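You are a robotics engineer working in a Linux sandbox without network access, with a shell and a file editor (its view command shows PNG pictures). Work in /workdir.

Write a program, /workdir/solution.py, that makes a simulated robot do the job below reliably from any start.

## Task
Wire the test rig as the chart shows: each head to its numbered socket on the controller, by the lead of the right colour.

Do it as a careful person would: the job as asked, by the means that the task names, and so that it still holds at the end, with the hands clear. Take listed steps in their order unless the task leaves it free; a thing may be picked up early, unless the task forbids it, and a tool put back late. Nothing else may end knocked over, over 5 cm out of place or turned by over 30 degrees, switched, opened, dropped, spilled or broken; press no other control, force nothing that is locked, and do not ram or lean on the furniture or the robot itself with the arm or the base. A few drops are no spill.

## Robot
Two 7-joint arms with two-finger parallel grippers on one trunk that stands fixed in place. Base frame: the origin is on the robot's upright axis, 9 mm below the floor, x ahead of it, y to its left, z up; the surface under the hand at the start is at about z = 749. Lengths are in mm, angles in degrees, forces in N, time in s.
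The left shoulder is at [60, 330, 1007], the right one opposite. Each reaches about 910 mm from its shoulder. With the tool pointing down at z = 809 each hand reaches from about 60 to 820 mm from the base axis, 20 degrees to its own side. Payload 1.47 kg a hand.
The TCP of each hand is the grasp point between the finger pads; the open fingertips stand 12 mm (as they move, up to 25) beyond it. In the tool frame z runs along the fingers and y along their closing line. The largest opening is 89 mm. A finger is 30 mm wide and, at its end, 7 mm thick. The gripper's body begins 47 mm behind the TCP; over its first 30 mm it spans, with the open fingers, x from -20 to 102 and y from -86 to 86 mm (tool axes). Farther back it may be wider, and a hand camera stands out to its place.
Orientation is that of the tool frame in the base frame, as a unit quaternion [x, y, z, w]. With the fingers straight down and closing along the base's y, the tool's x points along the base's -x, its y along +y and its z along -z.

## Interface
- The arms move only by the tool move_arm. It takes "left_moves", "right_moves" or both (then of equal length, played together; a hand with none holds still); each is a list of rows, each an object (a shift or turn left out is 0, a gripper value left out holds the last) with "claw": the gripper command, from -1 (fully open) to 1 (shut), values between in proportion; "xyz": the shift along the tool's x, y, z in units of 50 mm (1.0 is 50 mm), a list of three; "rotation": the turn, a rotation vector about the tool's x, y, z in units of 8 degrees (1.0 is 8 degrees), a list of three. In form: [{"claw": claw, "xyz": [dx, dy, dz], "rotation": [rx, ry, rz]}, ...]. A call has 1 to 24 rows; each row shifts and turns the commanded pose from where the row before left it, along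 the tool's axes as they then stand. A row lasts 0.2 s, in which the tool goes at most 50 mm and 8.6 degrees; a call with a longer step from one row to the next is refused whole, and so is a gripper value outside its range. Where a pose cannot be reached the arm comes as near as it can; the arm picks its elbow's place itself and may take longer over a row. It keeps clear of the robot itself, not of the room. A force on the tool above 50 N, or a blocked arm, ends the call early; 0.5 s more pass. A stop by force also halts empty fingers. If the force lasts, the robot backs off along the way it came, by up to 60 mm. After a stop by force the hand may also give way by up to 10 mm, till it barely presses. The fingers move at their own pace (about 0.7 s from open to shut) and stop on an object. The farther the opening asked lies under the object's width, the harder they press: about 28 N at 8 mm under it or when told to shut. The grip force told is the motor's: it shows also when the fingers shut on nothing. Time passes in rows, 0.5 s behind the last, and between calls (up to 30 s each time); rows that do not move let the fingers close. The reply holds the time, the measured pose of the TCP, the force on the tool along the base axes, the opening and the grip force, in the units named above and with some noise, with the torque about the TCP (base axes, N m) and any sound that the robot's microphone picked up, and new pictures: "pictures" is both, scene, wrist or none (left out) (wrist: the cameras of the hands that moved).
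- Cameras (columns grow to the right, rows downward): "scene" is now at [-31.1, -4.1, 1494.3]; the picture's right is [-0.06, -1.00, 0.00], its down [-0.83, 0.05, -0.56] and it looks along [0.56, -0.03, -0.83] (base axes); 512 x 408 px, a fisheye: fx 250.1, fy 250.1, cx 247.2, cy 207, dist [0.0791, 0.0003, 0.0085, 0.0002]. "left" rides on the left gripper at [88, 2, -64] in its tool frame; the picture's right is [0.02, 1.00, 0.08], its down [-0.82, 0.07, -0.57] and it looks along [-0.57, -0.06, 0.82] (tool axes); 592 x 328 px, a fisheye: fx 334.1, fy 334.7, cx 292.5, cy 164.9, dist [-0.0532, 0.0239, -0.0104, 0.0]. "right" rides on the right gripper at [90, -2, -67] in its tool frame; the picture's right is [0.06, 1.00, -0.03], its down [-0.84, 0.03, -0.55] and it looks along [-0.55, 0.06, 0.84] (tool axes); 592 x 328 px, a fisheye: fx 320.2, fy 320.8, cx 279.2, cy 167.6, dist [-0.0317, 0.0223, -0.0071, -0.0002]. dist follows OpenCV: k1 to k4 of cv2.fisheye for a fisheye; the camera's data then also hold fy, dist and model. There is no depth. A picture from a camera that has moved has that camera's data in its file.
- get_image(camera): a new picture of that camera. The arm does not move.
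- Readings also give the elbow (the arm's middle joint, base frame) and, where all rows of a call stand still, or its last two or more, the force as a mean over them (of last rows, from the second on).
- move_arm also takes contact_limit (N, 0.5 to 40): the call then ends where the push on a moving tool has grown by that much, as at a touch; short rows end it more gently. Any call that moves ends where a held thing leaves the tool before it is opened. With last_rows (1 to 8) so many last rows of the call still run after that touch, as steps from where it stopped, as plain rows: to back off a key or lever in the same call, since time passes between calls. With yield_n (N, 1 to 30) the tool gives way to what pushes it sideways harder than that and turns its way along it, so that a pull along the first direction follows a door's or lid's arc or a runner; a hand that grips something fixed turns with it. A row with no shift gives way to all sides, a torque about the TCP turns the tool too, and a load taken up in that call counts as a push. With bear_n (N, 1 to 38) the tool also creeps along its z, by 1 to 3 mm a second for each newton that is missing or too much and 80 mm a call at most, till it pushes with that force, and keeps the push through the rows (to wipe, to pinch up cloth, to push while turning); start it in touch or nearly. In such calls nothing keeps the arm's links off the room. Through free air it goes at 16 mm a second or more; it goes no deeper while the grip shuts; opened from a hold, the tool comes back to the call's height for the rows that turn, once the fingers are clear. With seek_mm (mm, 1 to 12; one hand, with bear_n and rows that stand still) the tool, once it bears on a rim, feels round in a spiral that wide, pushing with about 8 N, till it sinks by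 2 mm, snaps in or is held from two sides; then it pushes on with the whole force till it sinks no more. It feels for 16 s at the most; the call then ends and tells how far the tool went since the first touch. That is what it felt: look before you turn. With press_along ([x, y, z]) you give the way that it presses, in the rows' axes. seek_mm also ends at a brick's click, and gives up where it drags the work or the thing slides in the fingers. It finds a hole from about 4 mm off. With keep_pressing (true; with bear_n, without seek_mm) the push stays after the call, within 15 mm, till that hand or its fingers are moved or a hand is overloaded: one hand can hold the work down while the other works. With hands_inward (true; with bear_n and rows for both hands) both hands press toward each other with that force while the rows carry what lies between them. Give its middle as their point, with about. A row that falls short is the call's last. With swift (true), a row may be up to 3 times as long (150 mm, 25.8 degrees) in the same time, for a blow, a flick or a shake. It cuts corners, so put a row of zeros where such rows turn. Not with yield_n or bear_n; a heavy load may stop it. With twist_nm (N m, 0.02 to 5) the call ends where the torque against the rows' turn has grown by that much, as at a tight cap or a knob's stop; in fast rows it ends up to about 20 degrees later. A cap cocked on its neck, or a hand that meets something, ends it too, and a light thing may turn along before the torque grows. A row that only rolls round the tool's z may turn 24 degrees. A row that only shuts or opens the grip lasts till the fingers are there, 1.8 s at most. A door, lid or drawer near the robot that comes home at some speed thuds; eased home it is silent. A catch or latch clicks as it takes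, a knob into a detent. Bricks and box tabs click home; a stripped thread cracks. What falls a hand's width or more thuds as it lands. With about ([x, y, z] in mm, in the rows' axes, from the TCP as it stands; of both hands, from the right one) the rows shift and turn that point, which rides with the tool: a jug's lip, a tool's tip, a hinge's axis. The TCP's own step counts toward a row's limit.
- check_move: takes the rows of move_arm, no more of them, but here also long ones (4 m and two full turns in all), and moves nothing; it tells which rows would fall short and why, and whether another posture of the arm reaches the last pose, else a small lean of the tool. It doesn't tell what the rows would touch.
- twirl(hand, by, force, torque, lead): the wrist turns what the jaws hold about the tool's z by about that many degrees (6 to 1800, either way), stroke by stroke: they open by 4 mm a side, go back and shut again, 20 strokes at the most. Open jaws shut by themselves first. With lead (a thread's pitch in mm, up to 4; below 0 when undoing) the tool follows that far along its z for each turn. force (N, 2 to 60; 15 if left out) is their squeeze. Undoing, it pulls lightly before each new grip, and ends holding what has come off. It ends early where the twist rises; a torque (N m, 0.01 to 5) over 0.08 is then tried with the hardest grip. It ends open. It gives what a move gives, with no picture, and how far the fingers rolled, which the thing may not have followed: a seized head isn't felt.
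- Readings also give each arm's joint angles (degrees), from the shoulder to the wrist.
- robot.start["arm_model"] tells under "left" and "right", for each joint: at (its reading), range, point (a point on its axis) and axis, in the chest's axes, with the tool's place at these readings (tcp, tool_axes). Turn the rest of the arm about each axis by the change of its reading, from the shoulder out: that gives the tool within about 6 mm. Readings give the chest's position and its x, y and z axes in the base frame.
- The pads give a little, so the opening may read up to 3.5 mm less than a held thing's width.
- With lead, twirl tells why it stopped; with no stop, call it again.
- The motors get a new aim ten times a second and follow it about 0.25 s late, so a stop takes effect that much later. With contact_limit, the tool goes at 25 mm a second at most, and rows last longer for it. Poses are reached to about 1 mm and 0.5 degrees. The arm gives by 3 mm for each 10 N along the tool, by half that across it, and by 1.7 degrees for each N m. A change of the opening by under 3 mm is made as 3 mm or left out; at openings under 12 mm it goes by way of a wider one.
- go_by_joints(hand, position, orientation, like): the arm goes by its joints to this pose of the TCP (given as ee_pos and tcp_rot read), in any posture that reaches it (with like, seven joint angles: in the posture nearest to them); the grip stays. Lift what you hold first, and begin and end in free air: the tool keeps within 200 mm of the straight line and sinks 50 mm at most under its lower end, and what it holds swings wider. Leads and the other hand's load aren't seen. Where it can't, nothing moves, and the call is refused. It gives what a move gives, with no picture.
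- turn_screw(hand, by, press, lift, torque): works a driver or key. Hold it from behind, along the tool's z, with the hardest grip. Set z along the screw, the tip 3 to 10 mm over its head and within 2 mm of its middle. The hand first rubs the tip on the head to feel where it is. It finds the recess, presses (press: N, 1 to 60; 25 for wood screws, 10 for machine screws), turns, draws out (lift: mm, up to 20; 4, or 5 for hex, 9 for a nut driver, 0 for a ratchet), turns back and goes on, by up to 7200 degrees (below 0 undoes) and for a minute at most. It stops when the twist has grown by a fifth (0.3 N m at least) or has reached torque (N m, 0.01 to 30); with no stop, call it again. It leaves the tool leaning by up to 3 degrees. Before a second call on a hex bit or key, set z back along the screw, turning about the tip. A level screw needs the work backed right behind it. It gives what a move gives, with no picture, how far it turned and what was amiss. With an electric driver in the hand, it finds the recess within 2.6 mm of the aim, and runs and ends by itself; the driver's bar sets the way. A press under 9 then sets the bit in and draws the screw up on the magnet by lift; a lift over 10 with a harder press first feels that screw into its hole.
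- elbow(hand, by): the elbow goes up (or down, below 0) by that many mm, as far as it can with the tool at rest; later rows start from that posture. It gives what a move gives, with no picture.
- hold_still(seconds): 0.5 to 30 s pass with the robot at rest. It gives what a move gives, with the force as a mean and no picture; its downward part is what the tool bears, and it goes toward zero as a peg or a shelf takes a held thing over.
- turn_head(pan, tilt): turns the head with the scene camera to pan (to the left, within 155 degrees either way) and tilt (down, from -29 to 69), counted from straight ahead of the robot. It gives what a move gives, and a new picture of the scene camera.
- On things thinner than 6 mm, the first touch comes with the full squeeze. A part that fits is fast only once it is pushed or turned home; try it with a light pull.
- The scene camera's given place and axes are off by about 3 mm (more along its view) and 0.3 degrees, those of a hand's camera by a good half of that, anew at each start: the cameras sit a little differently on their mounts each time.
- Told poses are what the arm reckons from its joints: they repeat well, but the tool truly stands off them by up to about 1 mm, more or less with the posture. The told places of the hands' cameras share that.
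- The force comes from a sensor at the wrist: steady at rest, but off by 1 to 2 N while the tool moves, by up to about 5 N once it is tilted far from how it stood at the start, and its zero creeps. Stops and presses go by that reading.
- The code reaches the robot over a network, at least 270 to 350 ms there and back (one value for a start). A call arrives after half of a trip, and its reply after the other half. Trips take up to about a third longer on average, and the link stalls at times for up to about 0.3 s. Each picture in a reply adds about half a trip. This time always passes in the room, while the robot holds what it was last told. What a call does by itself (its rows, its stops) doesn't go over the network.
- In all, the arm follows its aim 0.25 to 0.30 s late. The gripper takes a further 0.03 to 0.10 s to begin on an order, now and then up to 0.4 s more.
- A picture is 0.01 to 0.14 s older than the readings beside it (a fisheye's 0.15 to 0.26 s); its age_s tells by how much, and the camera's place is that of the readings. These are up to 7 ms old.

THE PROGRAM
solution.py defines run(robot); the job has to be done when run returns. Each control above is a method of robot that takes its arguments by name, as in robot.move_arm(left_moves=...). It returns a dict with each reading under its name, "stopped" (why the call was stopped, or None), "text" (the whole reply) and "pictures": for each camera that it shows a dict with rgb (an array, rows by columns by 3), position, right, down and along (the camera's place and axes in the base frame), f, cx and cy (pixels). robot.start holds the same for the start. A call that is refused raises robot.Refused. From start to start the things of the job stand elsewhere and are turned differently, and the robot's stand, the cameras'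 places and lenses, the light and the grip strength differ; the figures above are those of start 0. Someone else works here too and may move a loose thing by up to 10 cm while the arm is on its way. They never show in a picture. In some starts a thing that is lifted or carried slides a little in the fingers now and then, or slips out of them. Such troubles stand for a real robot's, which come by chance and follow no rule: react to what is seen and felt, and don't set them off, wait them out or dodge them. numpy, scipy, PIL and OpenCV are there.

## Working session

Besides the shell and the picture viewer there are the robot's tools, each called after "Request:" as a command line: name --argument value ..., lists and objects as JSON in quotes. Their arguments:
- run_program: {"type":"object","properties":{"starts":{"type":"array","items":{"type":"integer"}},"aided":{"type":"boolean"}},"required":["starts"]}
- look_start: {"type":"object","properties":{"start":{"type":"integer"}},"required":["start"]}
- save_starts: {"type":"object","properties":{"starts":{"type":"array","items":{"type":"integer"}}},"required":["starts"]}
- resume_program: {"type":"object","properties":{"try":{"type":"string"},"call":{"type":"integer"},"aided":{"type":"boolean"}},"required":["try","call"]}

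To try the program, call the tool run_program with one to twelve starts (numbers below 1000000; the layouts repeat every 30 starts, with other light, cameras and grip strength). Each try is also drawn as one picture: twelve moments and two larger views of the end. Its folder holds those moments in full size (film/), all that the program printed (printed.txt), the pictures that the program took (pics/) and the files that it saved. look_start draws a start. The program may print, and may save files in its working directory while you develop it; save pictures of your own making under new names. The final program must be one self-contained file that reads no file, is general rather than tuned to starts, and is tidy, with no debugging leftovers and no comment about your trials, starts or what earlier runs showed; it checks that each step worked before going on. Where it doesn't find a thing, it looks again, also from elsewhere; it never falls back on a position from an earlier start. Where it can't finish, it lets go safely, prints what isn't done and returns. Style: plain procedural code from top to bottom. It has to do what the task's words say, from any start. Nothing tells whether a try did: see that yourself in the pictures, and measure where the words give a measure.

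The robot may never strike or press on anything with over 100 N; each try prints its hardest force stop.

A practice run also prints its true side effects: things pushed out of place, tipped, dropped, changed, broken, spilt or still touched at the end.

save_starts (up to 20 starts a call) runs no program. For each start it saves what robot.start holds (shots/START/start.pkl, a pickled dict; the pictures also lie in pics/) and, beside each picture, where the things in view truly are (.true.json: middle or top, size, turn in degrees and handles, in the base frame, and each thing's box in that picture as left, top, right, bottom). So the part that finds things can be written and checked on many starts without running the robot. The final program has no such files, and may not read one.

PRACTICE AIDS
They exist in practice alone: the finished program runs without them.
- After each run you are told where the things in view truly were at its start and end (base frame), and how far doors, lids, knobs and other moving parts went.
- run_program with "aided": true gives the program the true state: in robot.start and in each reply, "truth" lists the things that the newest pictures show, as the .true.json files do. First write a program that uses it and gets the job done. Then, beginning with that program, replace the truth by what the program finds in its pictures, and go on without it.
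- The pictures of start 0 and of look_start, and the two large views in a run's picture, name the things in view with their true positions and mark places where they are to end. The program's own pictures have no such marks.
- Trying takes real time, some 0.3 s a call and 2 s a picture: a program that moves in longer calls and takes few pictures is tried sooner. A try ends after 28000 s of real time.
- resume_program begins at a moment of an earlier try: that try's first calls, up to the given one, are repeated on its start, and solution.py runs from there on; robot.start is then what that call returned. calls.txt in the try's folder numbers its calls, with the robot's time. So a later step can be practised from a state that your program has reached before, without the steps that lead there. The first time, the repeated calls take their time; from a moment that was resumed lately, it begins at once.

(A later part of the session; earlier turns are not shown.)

View /workdir/tmp/a.png

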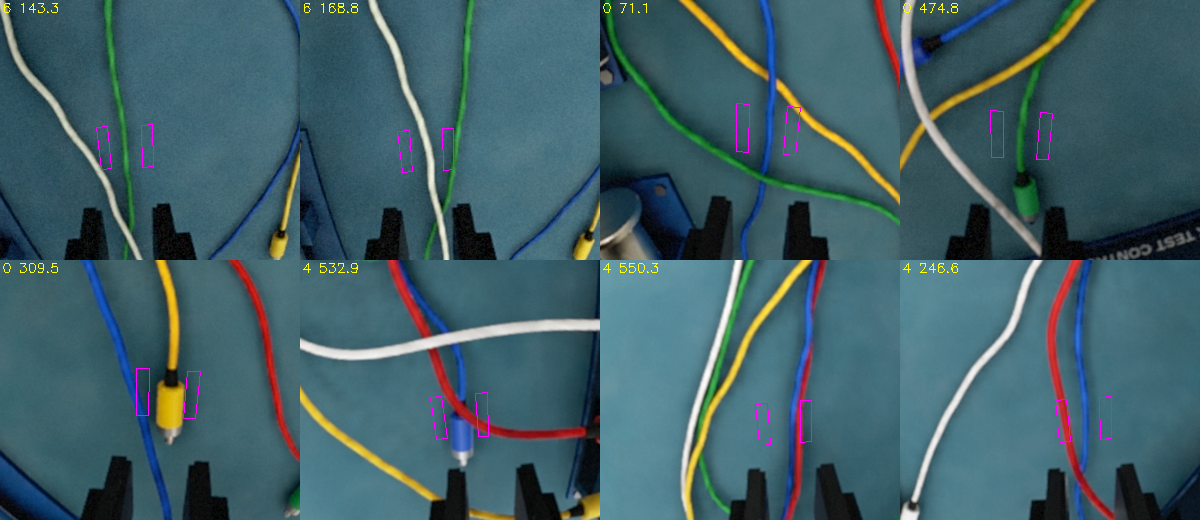

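```bash
cd /workdir && wc -l src/*.py dev/*.py && cat src/p1_geometry.py src/p2_motion.py
```

```text
  117 src/p1_geometry.py
   80 src/p2_motion.py
  196 src/p3_station.py
   49 src/p4_chart.py
   62 src/p5_room.py
  171 src/p6_leads.py
  195 src/p7_handling.py
   96 src/p8_main.py
  114 dev/base.py
   21 dev/exp1.py
   27 dev/exp2.py
   25 dev/exp3.py
   12 dev/exp4.py
   62 dev/exp5.py
   35 dev/exp6.py
   19 dev/exp7.py
   36 dev/hooks.py
   17 dev/ik.py
   32 dev/lib.py
   14 dev/mont.py
   30 dev/tdet.py
   20 dev/viz.py
 1430 total
"""Wire the test rig as its chart shows.

The program finds the controller and the heads, reads the chart, and then takes one plug after
the other from the bench and pushes it home: the left hand serves the heads, the right hand the
controller. Lengths are in mm, angles in degrees, forces in N.
"""
from collections import Counter

import cv2
import numpy as np
from scipy import ndimage
from scipy.optimize import least_squares, linear_sum_assignment, minimize
from scipy.spatial.transform import Rotation

HANDS = ("left", "right")
SIDE = {"left": 1.0, "right": -1.0}
COLOURS = ("blue", "red", "green", "yellow", "white")
UP = np.array([0.0, 0.0, 1.0])
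USUAL_POSTURE = [20.0, -40.0, -30.0, 130.0, -20.0, 85.0, -160.0]

# Rough sizes of the unit that each hand serves: socket height over the bench, socket pitch, top
# over the sockets and half its width. "text" is the rise, width and height of what names a socket,
# "column" is where that text stands on the chart and how much larger it is there.
NOMINAL_BENCH = 742.0
UNITS = {
    "left": {"height": 94.5, "pitch": 60.0, "top": 37.0, "half": 158.0, "text": (24.5, 42.0, 11.0),
             "column": (-146.0, 2.7)},
    "right": {"height": 61.5, "pitch": 53.5, "top": 47.0, "half": 141.0, "text": (28.5, 18.0, 24.0),
              "column": (171.0, 1.5)},
}

# The wall's and the bench's front edge's depth behind the units' faces, and the leads' room to each side.
WALL, FRONT, ROOM = 88.0, -305.0, 515.0

# A lead: its length, its radii, and the way from a plug's middle to its collar's face and its pin's tip.
LEAD_LENGTH, COLLAR, PIN = 660.0, 15.0, 24.0
RADIUS = {"plug": 6.8, "cable": 2.5}

# A hand: its fingertips beyond the TCP, the opening with which it comes down, how far behind a
# plug's middle it grips, and the height over the bench at which it clears the units.
FINGERTIP, GRIP_GAP, GRIP_BACK, CLEAR_HEIGHT = 26.0, 20.0, 6.0, 175.0
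MOST_STEPS = 16


# ---------------------------------------------------------------- geometry and cameras

def direction(heading):
    return np.array([np.cos(np.radians(heading)), np.sin(np.radians(heading)), 0.0])


def wrap(angle):
    return (angle + 180.0) % 360.0 - 180.0


def tool_axes(heading, lean=0.0, roll=0.0):
    """Fingers down, camera behind. Lean tips the fingers ahead, roll tips them to the left."""
    return Rotation.from_euler("ZXY", [heading, roll, 180.0 - lean], degrees=True).as_matrix()


def camera_axes(pic):
    return np.array([pic["right"], pic["down"], pic["along"]], float)


def lens_stretch(pic, angle):
    k, s = pic["dist"], np.minimum(angle, 1.3) ** 2
    return 1 + s * (k[0] + s * (k[1] + s * (k[2] + s * k[3])))


def project(pic, points):
    q = (np.asarray(points, float) - pic["position"]) @ camera_axes(pic).T
    r = np.hypot(q[..., 0], q[..., 1]) + 1e-9
    angle = np.arctan2(r, q[..., 2])
    scale = angle * lens_stretch(pic, angle) / r
    return q[..., :2] * scale[..., None] * [pic["f"], pic["fy"]] + [pic["cx"], pic["cy"]]


def in_frame(pic, pixels, border=2):
    rows, columns = pic["rgb"].shape[:2]
    return np.all((pixels >= border) & (pixels <= [columns - 1 - border, rows - 1 - border]), axis=-1)


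def resample(image, pixels):
    pixels = pixels.astype(np.float32)
    return cv2.remap(image.astype(np.float32), pixels[..., 0], pixels[..., 1], cv2.INTER_LINEAR,
                     borderMode=cv2.BORDER_REPLICATE)


def colours_at(pic, points):
    return resample(pic["rgb"], project(pic, points))


def plane_grid(centre, right, down, width, height, step):
    """Points of a rectangle, as rows by columns by 3, with the centre on the middle point."""
    across = np.arange(-int(width / 2 / step), int(width / 2 / step) + 1) * step
    along = np.arange(-int(height / 2 / step), int(height / 2 / step) + 1) * step
    return centre + across[None, :, None] * right + along[:, None, None] * down


def face_grid(centre, heading, width, height, step):
    return plane_grid(centre, direction(heading - 90), -UP, width, height, step)


def top_grid(centre, heading, width, depth, step):
    return plane_grid(centre, direction(heading - 90), -direction(heading), width, depth, step)


def peak(image):
    return np.unravel_index(np.argmax(image), image.shape)


def correlate(image, template):
    """Normalised correlation of an odd-sized template, at the image's own size."""
    rows, columns = template.shape[0] // 2, template.shape[1] // 2
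    padded = np.pad(image.astype(np.float32), ((rows, rows), (columns, columns)), mode="edge")
    return cv2.matchTemplate(padded, template.astype(np.float32), cv2.TM_CCOEFF_NORMED)


# ---------------------------------------------------------------- moving the arms

def pose(job, hand):
    reading = job["now"]
    return np.array(reading[hand + "_ee_pos"], float), Rotation.from_quat(reading[hand + "_tcp_rot"]).as_matrix()


def claw(opening):
    return float(np.clip(1 - opening / 44.4, -1, 1))


def tool_angles(hand, axes):
    """Heading, lean and roll. The heading is counted the way round that this hand's wrist can turn."""
    heading, roll, tip = Rotation.from_matrix(axes).as_euler("ZXY", degrees=True)
    return np.array([wrap(heading - 125 * SIDE[hand]) + 125 * SIDE[hand], wrap(180 - tip), roll])


def path_rows(job, hand, path, stride, swing=7.5):
    rows = []
    place, axes = pose(job, hand)
    for goal, goal_axes in path:
        angles = tool_angles(hand, axes)
        turn = tool_angles(hand, goal_axes) - angles
        size = np.hypot(abs(turn[0]) + abs(turn[1]), turn[2])
        count = int(max(1, np.ceil(np.linalg.norm(goal - place) / stride), np.ceil(size / swing)))
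        for i in range(count):
            following = tool_axes(*(angles + turn * (i + 1) / count))
            rows.append({"xyz": (axes.T @ (goal - place) / count / 50).tolist(),
                         "rotation": (Rotation.from_matrix(axes.T @ following).as_rotvec(degrees=True) / 8).tolist()})
            axes = following
        place = goal
    return rows


def play(job, rows, **options):
    """Run the hands' rows, in as many calls as they take. False if something stopped them."""
    length = max(len(hand_rows) for hand_rows in rows.values())
    rows = {hand: hand_rows + [{}] * (length - len(hand_rows)) for hand, hand_rows in rows.items()}
    for first in range(0, length, 24):
        arguments = {hand + "_moves": hand_rows[first:first + 24] for hand, hand_rows in rows.items()}
        arguments.update(options)
        if first + 24 < length:
            arguments.pop("pictures", None)
        job["now"] = job["robot"].move_arm(**arguments)
        if job["now"]["stopped"]:
            return False
    return True


def move(job, paths, stride=45.0, opening=None, settle=False, **options):
    """Take each hand through its list of poses. False if something stopped the move."""
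    rows = {hand: path_rows(job, hand, path, stride) for hand, path in paths.items()}
    for hand_rows in rows.values():
        if settle or "pictures" in options:
            hand_rows += [{}, {}]
        if opening is not None:
            hand_rows[0]["claw"] = claw(opening)
    return play(job, rows, **options)


def set_fingers(job, hand, opening):
    play(job, {hand: [{"claw": claw(opening)}, {}]})
    return job["now"][hand + "_opening"]


def in_reach(job, hand, path):
    rows = path_rows(job, hand, path, 120.0, 40.0)
    return "every row is in reach" in job["robot"].check_move(**{hand + "_moves": rows})["text"]


def wrist_picture(job, hand):
    """The hand's newest picture, with the camera's place corrected and the tool's state added."""
    pictures = job["now"].get("pictures") or {}
    if hand not in pictures:
        pictures = job["robot"].get_image(camera=hand)["pictures"]
    pic = dict(pictures[hand], tool=pose(job, hand), opening=job["now"][hand + "_opening"])
    pic["position"] = pic["position"] + pic["tool"][1] @ job["camera shift"][hand]
    return pic
```

```bash
cd /workdir && cat src/p3_station.py src/p4_chart.py src/p5_room.py
```

```text
# ---------------------------------------------------------------- the units and their sockets

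def spot_units(pic):
    """Rough socket rows from the scene picture, or None.

    The controller shows as a pale top over a dark front, the heads as a motley strip to its left.
    """
    step, level = 4.0, NOMINAL_BENCH + UNITS["right"]["height"] + UNITS["right"]["top"]
    template = np.zeros((37, 83), np.float32)
    template[:18, 7:-7], template[19:, 7:-7] = 1.0, -1.0
    template[:18, :7] = template[:18, -7:] = -1.0
    template[19:, :7] = template[19:, -7:] = 2.5
    template = (template - template.mean()) / np.abs(template).sum()
    best = None
    for heading in np.arange(-14.0, 14.1, 1.0):
        grid = top_grid(np.array([630.0, 50.0, level]), heading, 1300, 560, step)
        light = np.log(colours_at(pic, grid).mean(axis=2) + 6)
        block = cv2.filter2D(light, -1, template)
        edge = np.zeros_like(light)
        edge[2:-2] = light[:-4] - light[4:]
        score = block * np.maximum(ndimage.percentile_filter(edge, 15, size=(1, 63)), 0)
        score[:20], score[-20:], score[:, :110], score[:, -42:] = 0, 0, 0, 0
        if best is None or score.max() > best[0]:
            best = (score.max(), heading, grid, peak(score))
    score, heading, grid, (row, column) = best
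    if score < 0.25:
        return None
    tops = np.log(colours_at(pic, grid[row - 20:row - 6, :column - 52]).mean(axis=0) + 6)
    changes = np.minimum(np.linalg.norm(np.gradient(tops, axis=0), axis=1), 0.12)
    changes[tops.mean(axis=1) < np.median(tops) - 0.9] = -0.12
    columns = {"right": column, "left": int(np.argmax(ndimage.uniform_filter1d(changes, 77, mode="constant")))}
    return {hand: {"centre": np.append(grid[row, columns[hand], :2], NOMINAL_BENCH + UNITS[hand]["height"]),
                   "heading": heading, "pitch": UNITS[hand]["pitch"]} for hand in HANDS}


def socket_place(row, index):
    return row["centre"] + np.multiply.outer((np.asarray(index) - 2) * row["pitch"], direction(row["heading"] - 90))


def hole_match(pic, grid, step):
    """How well each point of a grid on a unit's face looks like a dark hole in a plain surround."""
    offsets = np.arange(-int(7 / step), int(7 / step) + 1) * step
    template = np.clip((np.hypot(*np.meshgrid(offsets, offsets)) - 2.6) / 2.0, -0.5, 0.5)
    light = colours_at(pic, grid).mean(axis=2)
    around = ndimage.uniform_filter(light, len(offsets))
    deep = ndimage.gaussian_filter(light, 1 / step) < 0.72 * around - 2
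    return correlate(light, template) * (deep & in_frame(pic, project(pic, grid), 8))


def find_hole(pic, place, heading, reach):
    """The middle of the hole that shows within reach of a place on a face, or None."""
    step = 0.25
    grid = face_grid(place, heading, 2 * reach + 14, 2 * reach + 14, step)
    match = hole_match(pic, grid, step) * (np.linalg.norm(grid - place, axis=2) <= reach)
    return grid[peak(match)] if match.max() > 0.8 else None


def find_holes(pic, row):
    """The pixels of the sockets of a roughly known row, by index; empty unless all five show."""
    grid = face_grid(row["centre"], row["heading"], 480, 100, 0.5)
    match = ndimage.maximum_filter(np.maximum(hole_match(pic, grid, 0.5) - 0.6, 0), 9)[::2, ::2]
    grid = grid[::2, ::2]
    best = (0.0, None)
    for pitch in row["pitch"] * np.arange(0.86, 1.14, 0.015):
        for slope in np.arange(-0.06, 0.061, 0.02):
            shifts = np.rint(np.outer(np.arange(-2, 3) * pitch, [slope, 1.0])).astype(int)
            total = sum(np.roll(match, -shift, axis=(0, 1)) for shift in shifts)
            if total.max() > best[0]:
                best = (total.max(), shifts + peak(ndimage.uniform_filter(total, 3)))
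    if best[1] is None:
        return []
    cells = np.clip(best[1], 0, np.array(match.shape) - 1)
    holes = [find_hole(pic, grid[tuple(cell)], row["heading"], 5) for cell in cells]
    if any(hole is None for hole in holes):
        return []
    return [(pic, index, project(pic, hole)) for index, hole in enumerate(holes)]


def fit_row(sightings, row):
    """The level, evenly spaced row that explains the sightings, and its error in pixels."""
    def unpack(x):
        return {"centre": x[:3], "heading": x[3], "pitch": x[4]}

    def misses(x):
        return np.concatenate([project(pic, socket_place(unpack(x), index)) - pixel
                               for pic, index, pixel in sightings])

    fit = least_squares(misses, [*row["centre"], row["heading"], row["pitch"]], loss="soft_l1")
    return unpack(fit.x), float(np.sqrt(np.mean(fit.fun ** 2)))


def camera_shift(pics):
    """How far a hand's camera sits from its told place, from the outline of the open fingers."""
    edges = []
    for pic in pics:
        inner = pic["opening"] / 2 + 0.8
        outline = np.array([[-15.8, inner, -18.0], [-15.8, inner, 11.4], [14.0, inner, 11.4],
                            [14.0, inner + 7.2, 11.4], [14.0, inner + 7.2, -5.0]])
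        spots = np.concatenate([np.linspace(a, b, 14)[2:-2] for a, b in zip(outline, outline[1:])])
        ahead = spots + 0.01 * np.repeat(np.diff(outline, axis=0), 10, axis=0)
        light = ndimage.gaussian_filter(pic["rgb"].mean(axis=2), 0.8)
        place, axes = pic["tool"]
        for side in (1, -1):
            points = place + spots * [1, side, 1] @ axes.T
            tangent = project(pic, place + ahead * [1, side, 1] @ axes.T) - project(pic, points)
            outward = tangent[:, ::-1] * [side, -side] / np.linalg.norm(tangent, axis=1, keepdims=True)
            edges.append((pic, light, points, outward))

    def contrast(shifts, gap):
        total = 0.0
        for pic, light, points, outward in edges:
            pixels = project(pic, points - (shifts @ pic["tool"][1].T)[:, None])
            a, b, c, d = (resample(light, pixels + k * outward) for k in (gap, -gap, 4, -4))
            total = total + ((a - b) / (c + d + 20)).mean(axis=1)
        return total

    shift = np.zeros(3)
    for reach, count, gap in ((7.0, 15, 2.0), (1.5, 11, 1.2), (0.4, 9, 1.2)):
        trials = shift + np.stack(np.meshgrid(*[np.linspace(-reach, reach, count)] * 3), axis=-1).reshape(-1, 3)
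        shift = trials[np.argmax(contrast(trials, gap))]
    return shift


def unwind(job, hand, place, axes):
    """Go by the joints into the posture in which the wrist has most of its turn to the outside."""
    try:
        job["now"] = job["robot"].go_by_joints(hand=hand, position=place.tolist(), like=USUAL_POSTURE,
                                               orientation=Rotation.from_matrix(axes).as_quat().tolist())
    except job["robot"].Refused:
        return False
    return not job["now"]["stopped"]


def prepare(job):
    """Open both hands, take them out of the scene camera's way and set their cameras right."""
    pics = {hand: [wrist_picture(job, hand)] for hand in HANDS}
    aside = {"left": [(np.array([300.0, 520.0, 1050.0]), tool_axes(25, -10))],
             "right": [(np.array([310.0, -370.0, 1050.0]), tool_axes(-5, -10))]}
    for hand in HANDS:
        if job["now"][hand + "_joint angles"][6] > 0:
            unwind(job, hand, *aside[hand][0])
    move(job, aside, opening=89, pictures="wrist")
    for hand in HANDS:
        pics[hand].append(wrist_picture(job, hand))
        job["camera shift"][hand] = camera_shift([pic for pic in pics[hand] if pic["opening"] > 85])


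def unit_view(row, hand, back, across):
    """A pose from which the hand's camera sees the sockets below its shut fingers."""
    place = row["centre"] - back * direction(row["heading"]) + across * direction(row["heading"] + 90)
    return place + (70 + 0.85 * back) * UP, tool_axes(row["heading"] + 5 * SIDE[hand], 25)


def unit_size(rows, hand, name):
    return UNITS[hand][name] * rows[hand]["pitch"] / UNITS[hand]["pitch"]


def survey_units(job):
    """Measure both socket rows. Gives each hand's pictures of its unit, or None."""
    for pan, tilt in ((3, 45), (-10, 38), (15, 52)):
        job["now"] = job["robot"].turn_head(pan=pan, tilt=tilt)
        job["scene"] = job["now"]["pictures"]["scene"]
        rows = spot_units(job["scene"])
        if rows is None:
            continue
        sightings = {hand: [] for hand in HANDS}
        errors = dict.fromkeys(HANDS, np.inf)
        for back, across in ((85, 0), (55, 75), (55, -75), (65, 20), (110, 90), (110, -90)):
            move(job, {hand: [unit_view(rows[hand], hand, back, across)] for hand in HANDS},
                 opening=0, pictures="wrist")
            for hand in HANDS:
                sightings[hand] += find_holes(wrist_picture(job, hand), rows[hand])
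                if len(sightings[hand]) >= 10:
                    row, errors[hand] = fit_row(sightings[hand], rows[hand])
                    rows[hand] = row if errors[hand] < 1.2 else rows[hand]
            if all(len(sightings[hand]) >= 15 and errors[hand] < 1.2 for hand in HANDS):
                job["rows"], job["heading"] = rows, (rows["left"]["heading"] + rows["right"]["heading"]) / 2
                job["origin"] = np.mean([rows[hand]["centre"] - unit_size(rows, hand, "height") * UP for hand in HANDS], axis=0)
                return {hand: [pic for pic, index, _ in sightings[hand] if index == 0] for hand in HANDS}
        move(job, {hand: [(np.array([300.0, 450 * SIDE[hand], 1050.0]), tool_axes(15 * SIDE[hand]))] for hand in HANDS})
    return None


def station_axes(job):
    return np.array([direction(job["heading"]), direction(job["heading"] + 90), UP])


def station_point(job, depth, across, height):
    """A place by its depth behind the units' faces, its way left of their middle and its height."""
    return job["origin"] + np.array([depth, across, height]) @ station_axes(job)


def on_station(job, points):
    return (points - job["origin"]) @ station_axes(job).T


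# ---------------------------------------------------------------- the chart

def colour_of(rgb, paper):
    """The lead colour whose hue is nearest to that of a printed band."""
    samples = {"blue": (45, 85, 190), "red": (200, 45, 45), "green": (45, 145, 70),
               "yellow": (240, 195, 40), "white": (240, 240, 240)}
    return min(COLOURS, key=lambda colour: np.std(np.log((240 * rgb / paper + 25) / np.add(samples[colour], 25))))


def text_match(job, hand, pics, index, line):
    """How much the text over a socket looks like the text in a line of the chart."""
    row, unit = job["rows"][hand], UNITS[hand]
    rise, width, height = np.multiply(unit["text"], row["pitch"] / unit["pitch"])
    offset, zoom = unit["column"]
    step = 1.0 / zoom
    grid = face_grid(socket_place(row, index) + rise * UP, row["heading"], width, height, step)
    labels = [ndimage.gaussian_filter(colours_at(pic, grid).mean(axis=2), 1.2) * SIDE[hand] for pic in pics]
    entry = line + offset * direction(job["heading"] - 90)
    matches = []
    for scale in np.arange(0.88, 1.13, 0.02):
        grid = face_grid(entry, job["heading"], (width * zoom + 24) * scale, (height * zoom + 20) * scale, scale)
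        printed = colours_at(job["scene"], grid).mean(axis=2)
        matches.append([cv2.matchTemplate(printed, label, cv2.TM_CCOEFF_NORMED).max() for label in labels])
    return np.median(np.max(matches, axis=0))


def read_chart(job, unit_pics):
    """The socket index for each hand and colour, from the scene picture; None if it isn't clear."""
    grid = face_grid(station_point(job, WALL, 0, 420), job["heading"], 640, 200, 2.0)
    rgb = colours_at(job["scene"], grid)
    title = correlate(np.log((rgb[..., 2] + 8) / (rgb[..., 0] + 8)), np.pad(np.ones((17, 209)), ((8, 8), (10, 10))))
    if title.max() < 0.4:
        return None
    lines = [grid[peak(title)] - 44.4 * (i + 1) * UP for i in range(5)]
    colours = []
    for line in lines:
        strip = colours_at(job["scene"], face_grid(line + 25 * direction(job["heading"] - 90), job["heading"], 380, 24, 2.0))
        band, paper = np.concatenate([strip[:, 44:52], strip[:, 139:147]]), strip[:, -12:]
        colours.append(colour_of(np.median(band, axis=(0, 1)), np.median(paper, axis=(0, 1))))
    sockets = {}
    for hand in HANDS:
        matches = np.array([[text_match(job, hand, unit_pics[hand], index, line) for index in range(5)] for line in lines])
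        pairs = linear_sum_assignment(-matches)
        if matches[pairs].min() < 0.5:
            return None
        sockets.update({(hand, colours[line]): int(index) for line, index in zip(*pairs)})
    return sockets if len(sockets) == 10 else None


# ---------------------------------------------------------------- what is in the way

def fixed_boxes(job):
    """The wall and the units, as low and high corners in the station's terms."""
    boxes = [([WALL - 3, -2000, -50], [WALL + 300, 2000, 480])]
    for hand in HANDS:
        depth, across, height = on_station(job, job["rows"][hand]["centre"])
        half, top = (unit_size(job["rows"], hand, name) for name in ("half", "top"))
        boxes.append(([depth - 1, across - half, -50], [WALL, across + half, height + top]))
        boxes.append(([depth - 1, across - 158, -50], [WALL, across + 158, 5]))
    return boxes


def seated_boxes(job):
    places = [on_station(job, socket_of(job, end)) for end in job["seated"]]
    return [(place + [-42, -7, -7], place + [0, 7, 7]) for place in places]


def socket_of(job, end):
    """An end of a lead is named by the hand that serves it and by its colour."""
    return socket_place(job["rows"][end[0]], job["sockets"][end])


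def clearance(job, points, boxes):
    local = on_station(job, points)
    return np.min([np.linalg.norm(local - np.clip(local, low, high), axis=-1) for low, high in boxes], axis=0)


def hand_outline(opening):
    """Points on the fingers, linkage, body, wrist and camera, in the tool's frame."""
    tip = opening / 2
    slices = [(25, -15, 15, tip + 7), (8, -15, 15, tip + 13), (-8, -15, 15, tip + 15), (-22, -15, 15, tip + 28),
              (-36, -15, 15, 52), (-48, -20, 37, 62), (-62, -20, 37, 62), (-77, -37, 37, 56),
              (-110, -40, 40, 56), (-150, -58, 58, 58), (-270, -58, 58, 58), (-48, 68, 112, 20), (-100, 68, 112, 20)]
    return np.array([(x, y, z) for z, back, front, half in slices
                     for x in np.linspace(back, front, 4) for y in np.linspace(-half, half, 8)])


def hand_room(job, place, axes, opening):
    """The least gap between a hand at this pose, or on its way down to it, and all that is fixed."""
    points = place + hand_outline(opening) @ axes.T + np.arange(0, 100, 12)[:, None, None] * UP
    return clearance(job, points, fixed_boxes(job) + seated_boxes(job)).min()


def bench_grid(job, height, step):
    return top_grid(station_point(job, (WALL + FRONT) / 2, 0, height), job["heading"], 2 * ROOM + 80, WALL - FRONT, step)


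def in_sight(job, pic, points):
    """Which points lie in the picture, hidden neither by a unit nor by the camera's own hand."""
    place, axes = pic["tool"]
    camera, rays = (pic["position"] - place) @ axes, (points - pic["position"]) @ axes
    seen = in_frame(pic, project(pic, points), 3)
    for x in (17.0, -17.0):
        crossing = camera + rays * (x - camera[0]) / np.minimum(rays[..., :1], -1e-6)
        seen &= (crossing[..., 2] > 27) | (np.abs(crossing[..., 1]) > pic["opening"] / 2 + 11 + (27 - crossing[..., 2]) * 0.8)
    rise = pic["position"] - points
    for height in (0, 6, 40, 80, 105, 130):
        seen &= clearance(job, points + rise * height / np.maximum(rise[..., 2:], 130), fixed_boxes(job)) > 1.5
    return seen
```

```bash
cd /workdir && cat src/p6_leads.py
```

```text
# ---------------------------------------------------------------- seeing the leads
# A plug or a piece of cable is given as x, y, z of its middle and the heading and rise of its axis.

# Points on each kind of piece: along the axis, radius, and degrees round from the camera's side.
PIECE_POINTS = {
    "plug": {"body": [(s, 6.8, a) for s in (-13.5, -9, -3, 3, 8) for a in (-48, 0, 48)],
             "beside": [(s, r, a) for s, r in ((-18, 7), (-12, 9), (-3, 9), (6, 9), (19, 5.5)) for a in (-90, 90)],
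             "boot": [(s, 3.5, a) for s in (-22.5, -20, -17.5) for a in (-35, 0, 35)],
             "tail": [(s, 2.5, 0) for s in (-27, -30)],
             "collar": [(12, 5.5, a) for a in (-48, 0, 48)]},
    "cable": {"body": [(s, 2.5, a) for s in range(-18, 19, 6) for a in (-50, 0, 50)],
              "beside": [(s, r, a) for s in range(-18, 19, 6) for r in (3.8, 6) for a in (-90, 90)]},
}


def ramp(values, low, high):
    return np.clip((values - low) / (high - low), 0, 1)


def lead_picture(job, hand):
    """A hand's picture, with maps of how much each pixel looks like each lead colour, or black."""
    pic = wrist_picture(job, hand)
    grid = bench_grid(job, 0, 6.0)
    seen = in_sight(job, pic, grid)
    if seen.sum() > 100:
        job["bench colour"][hand] = np.log(np.median(colours_at(pic, grid)[seen], axis=0) + 8)
    bench = job["bench colour"][hand]
    logs = np.log(ndimage.gaussian_filter(pic["rgb"].astype(np.float32), (0.6, 0.6, 0)) + 8)
    r, g, b = np.moveaxis(logs, 2, 0)
    most, least = logs.max(axis=2), logs.min(axis=2)
    pic["maps"] = {"blue": ramp(np.exp(logs - bench) @ [-0.5, -0.5, 1.0], 0.14, 0.36),
                   "red": ramp(r - np.maximum(g, b), 0.35, 0.75),
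                   "green": ramp(g - np.maximum(r, b), 0.12, 0.42),
                   "yellow": ramp(np.minimum(r, g) - b - np.abs(r - g), 0.1, 0.5),
                   "white": ramp(least - bench[1], 0.1, 0.5) * ramp(most - least, 0.5, 0.3),
                   "black": ramp(most - bench.max(), -0.5, -1.2)}
    return pic


def axis_of(piece):
    heading, rise = np.radians(piece[..., 3]), np.radians(piece[..., 4])
    return np.stack([np.cos(heading) * np.cos(rise), np.sin(heading) * np.cos(rise), np.sin(rise)], axis=-1)


def piece_at(centre, axis):
    return np.array([*centre, *np.degrees([np.arctan2(axis[1], axis[0]), np.arctan2(axis[2], np.hypot(*axis[:2]))])])


def piece_match(pic, kind, colour, pieces):
    """From 0 to 1: how well the picture bears out each of these pieces."""
    centres, axes = pieces[:, None, :3], axis_of(pieces)[:, None]
    sides = np.cross(axes, pic["position"] - centres)
    sides /= np.linalg.norm(sides, axis=2, keepdims=True)
    share = {}
    for part, spots in PIECE_POINTS[kind].items():
        along, radius, angle = np.array(spots, float).T[..., None]
        outward = np.cos(np.radians(angle)) * np.cross(sides, axes) + np.sin(np.radians(angle)) * sides
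        pixels = project(pic, centres + along * axes + radius * outward)
        share[part] = resample(pic["maps"]["black" if part == "boot" else colour], pixels).mean(axis=1)
    match = share["body"] ** 2 * (1 - share["beside"]) ** 1.5
    if kind == "plug":
        match *= (0.15 + 0.85 * share["boot"]) * (0.8 + 0.2 * share["tail"])
        match *= 1 - (0.1 if colour == "white" else 0.4) * share["collar"]
    return match


def fit_piece(pic, kind, colour, piece, reach):
    """The best match within reach (along, across, up, heading, rise) of a first guess, and that piece."""
    offsets = np.random.default_rng(0).uniform(-1, 1, (500, 5)) * reach
    offsets[:, :3] = offsets[:, :3] @ [axis_of(piece), direction(piece[3] + 90), UP]
    offsets[0] = 0
    for shrink in 0.6 ** np.arange(6):
        pieces = piece + offsets * shrink
        matches = piece_match(pic, kind, colour, pieces)
        piece = pieces[np.argsort(matches)[-1 if shrink > 0.5 else -8:]].mean(axis=0)
    return matches.max(), piece


def find_plugs(job, pic, colour):
    """The plugs of a colour that show in a picture, as (match, plug) and as if they lay on the bench."""
    grid = bench_grid(job, RADIUS["plug"], 1.5)
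    thick = ndimage.gaussian_filter(resample(pic["maps"][colour], project(pic, grid)), 3.0)
    spots = grid[(thick > 0.42) & (thick == ndimage.maximum_filter(thick, 7)) & (thick < 0.995)]
    found = []
    for spot in spots[in_sight(job, pic, spots)]:
        plugs = np.array([[*(spot + shift * direction(heading)), heading, 0]
                          for heading in range(0, 360, 10) for shift in (-3, 0, 3, 6, 9)])
        matches = piece_match(pic, "plug", colour, plugs)
        if matches.max() > 0.1:
            match, plug = fit_piece(pic, "plug", colour, plugs[np.argmax(matches)], [4, 4, 0, 15, 0])
            seated = [seated_plug(job, end)[:3] for end in job["seated"] if end[1] == colour]
            loose = all(np.linalg.norm(project(pic, plug[:3]) - project(pic, place)) > 15 for place in seated)
            if match > 0.2 and loose and in_sight(job, pic, plug[:3] + np.outer([-20, -3], axis_of(plug))).all():
                found.append((match, plug))
    return found


def seated_plug(job, end):
    heading = job["rows"][end[0]]["heading"]
    return np.array([*(socket_of(job, end) - COLLAR * direction(heading)), heading, 0])


def loose_plugs(job, pics):
    """The plug for each end that isn't seated, as far as the pictures show one."""
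    plugs = {}
    for colour in COLOURS:
        hands = [hand for hand in HANDS if (hand, colour) not in job["seated"]]
        found = [item for pic in pics for item in find_plugs(job, pic, colour)] if hands else []
        distinct = []
        for _, plug in sorted(found, key=lambda item: -item[0]):
            if len(distinct) < len(hands) and all(np.linalg.norm((plug - other)[:3]) > 90 for other in distinct):
                distinct.append(plug)
        if len(distinct) == 1 and len(hands) == 2 and on_station(job, distinct[0][:3])[1] < 0:
            hands = ["right"]
        plugs.update({(hand, colour): plug for hand, plug in zip(hands, sorted(distinct, key=lambda plug: -plug[1]))})
    return plugs


def cable_points(job, pics, colour):
    """Points along a cable, each at the least height at which the other pictures bear it out."""
    grid = bench_grid(job, RADIUS["cable"], 1.5)
    heights = np.arange(0.0, 170.0, 2.0)
    points = [np.empty((0, 3))]
    for pic in pics:
        thick = ndimage.gaussian_filter(resample(pic["maps"][colour], project(pic, grid)), 1.7)
        spots = grid[(thick > 0.35) & (thick < 0.97) & (thick >= ndimage.rank_filter(thick, -3, 3))]
        spots = spots[in_sight(job, pic, spots)][:, None]
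        if len(spots) == 0:
            continue
        rays = spots + (pic["position"] - spots) * heights[:, None] / (pic["position"] - spots)[..., 2:]
        support = np.zeros(rays.shape[:2]) - heights / 300
        for other in pics:
            if other is not pic:
                support += in_sight(job, other, rays) * (2 * resample(other["maps"][colour], project(other, rays)) - 0.9)
        points.append(rays[np.arange(len(rays)), support.argmax(axis=1)][support.max(axis=1) > 0.3])
    return np.concatenate(points)


def cable_pieces(points):
    """Short, fairly straight and level pieces of a cable."""
    pieces = []
    for point in points[np.unique(np.round(points / 8), axis=0, return_index=True)[1]]:
        near = points[np.linalg.norm(points - point, axis=1) < 20]
        if len(near) >= 15:
            _, spread, axes = np.linalg.svd((near - near.mean(axis=0)) / len(near) ** 0.5, full_matrices=False)
            if spread[0] > 9 and spread[1] < 3.5 and abs(axes[0, 2]) < 0.6:
                pieces.append(piece_at(near.mean(axis=0), axes[0]))
    return pieces


def crowded(job, pics, colour, piece):
    """Whether another lead lies where the fingers come down, in each picture that shows the place."""
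    grid = top_grid(piece[:3] - 4 * axis_of(piece), piece[3], GRIP_GAP + 14, 36, 2.0)
    shares = [sum(resample(pic["maps"][other], project(pic, grid)).mean() for other in COLOURS if other != colour)
              for pic in pics if in_sight(job, pic, piece[None, :3])[0]]
    return min(shares, default=0) > 0.04


def survey_leads(job):
    """Pictures of the bench from two places for each hand, a little elsewhere each time."""
    job["surveys"] += 1
    shift = (0, 45, -35)[job["surveys"] % 3]
    pics = []
    for depth, across, height, turn in ((-240, 230 - shift, 330, 12), (-150 + shift, 230 + shift, 350, 80)):
        move(job, {hand: [(station_point(job, depth, across * SIDE[hand], height),
                           tool_axes(job["heading"] + turn * SIDE[hand]))] for hand in HANDS},
             opening=0, pictures="wrist")
        pics += [lead_picture(job, hand) for hand in HANDS]
    return pics
```

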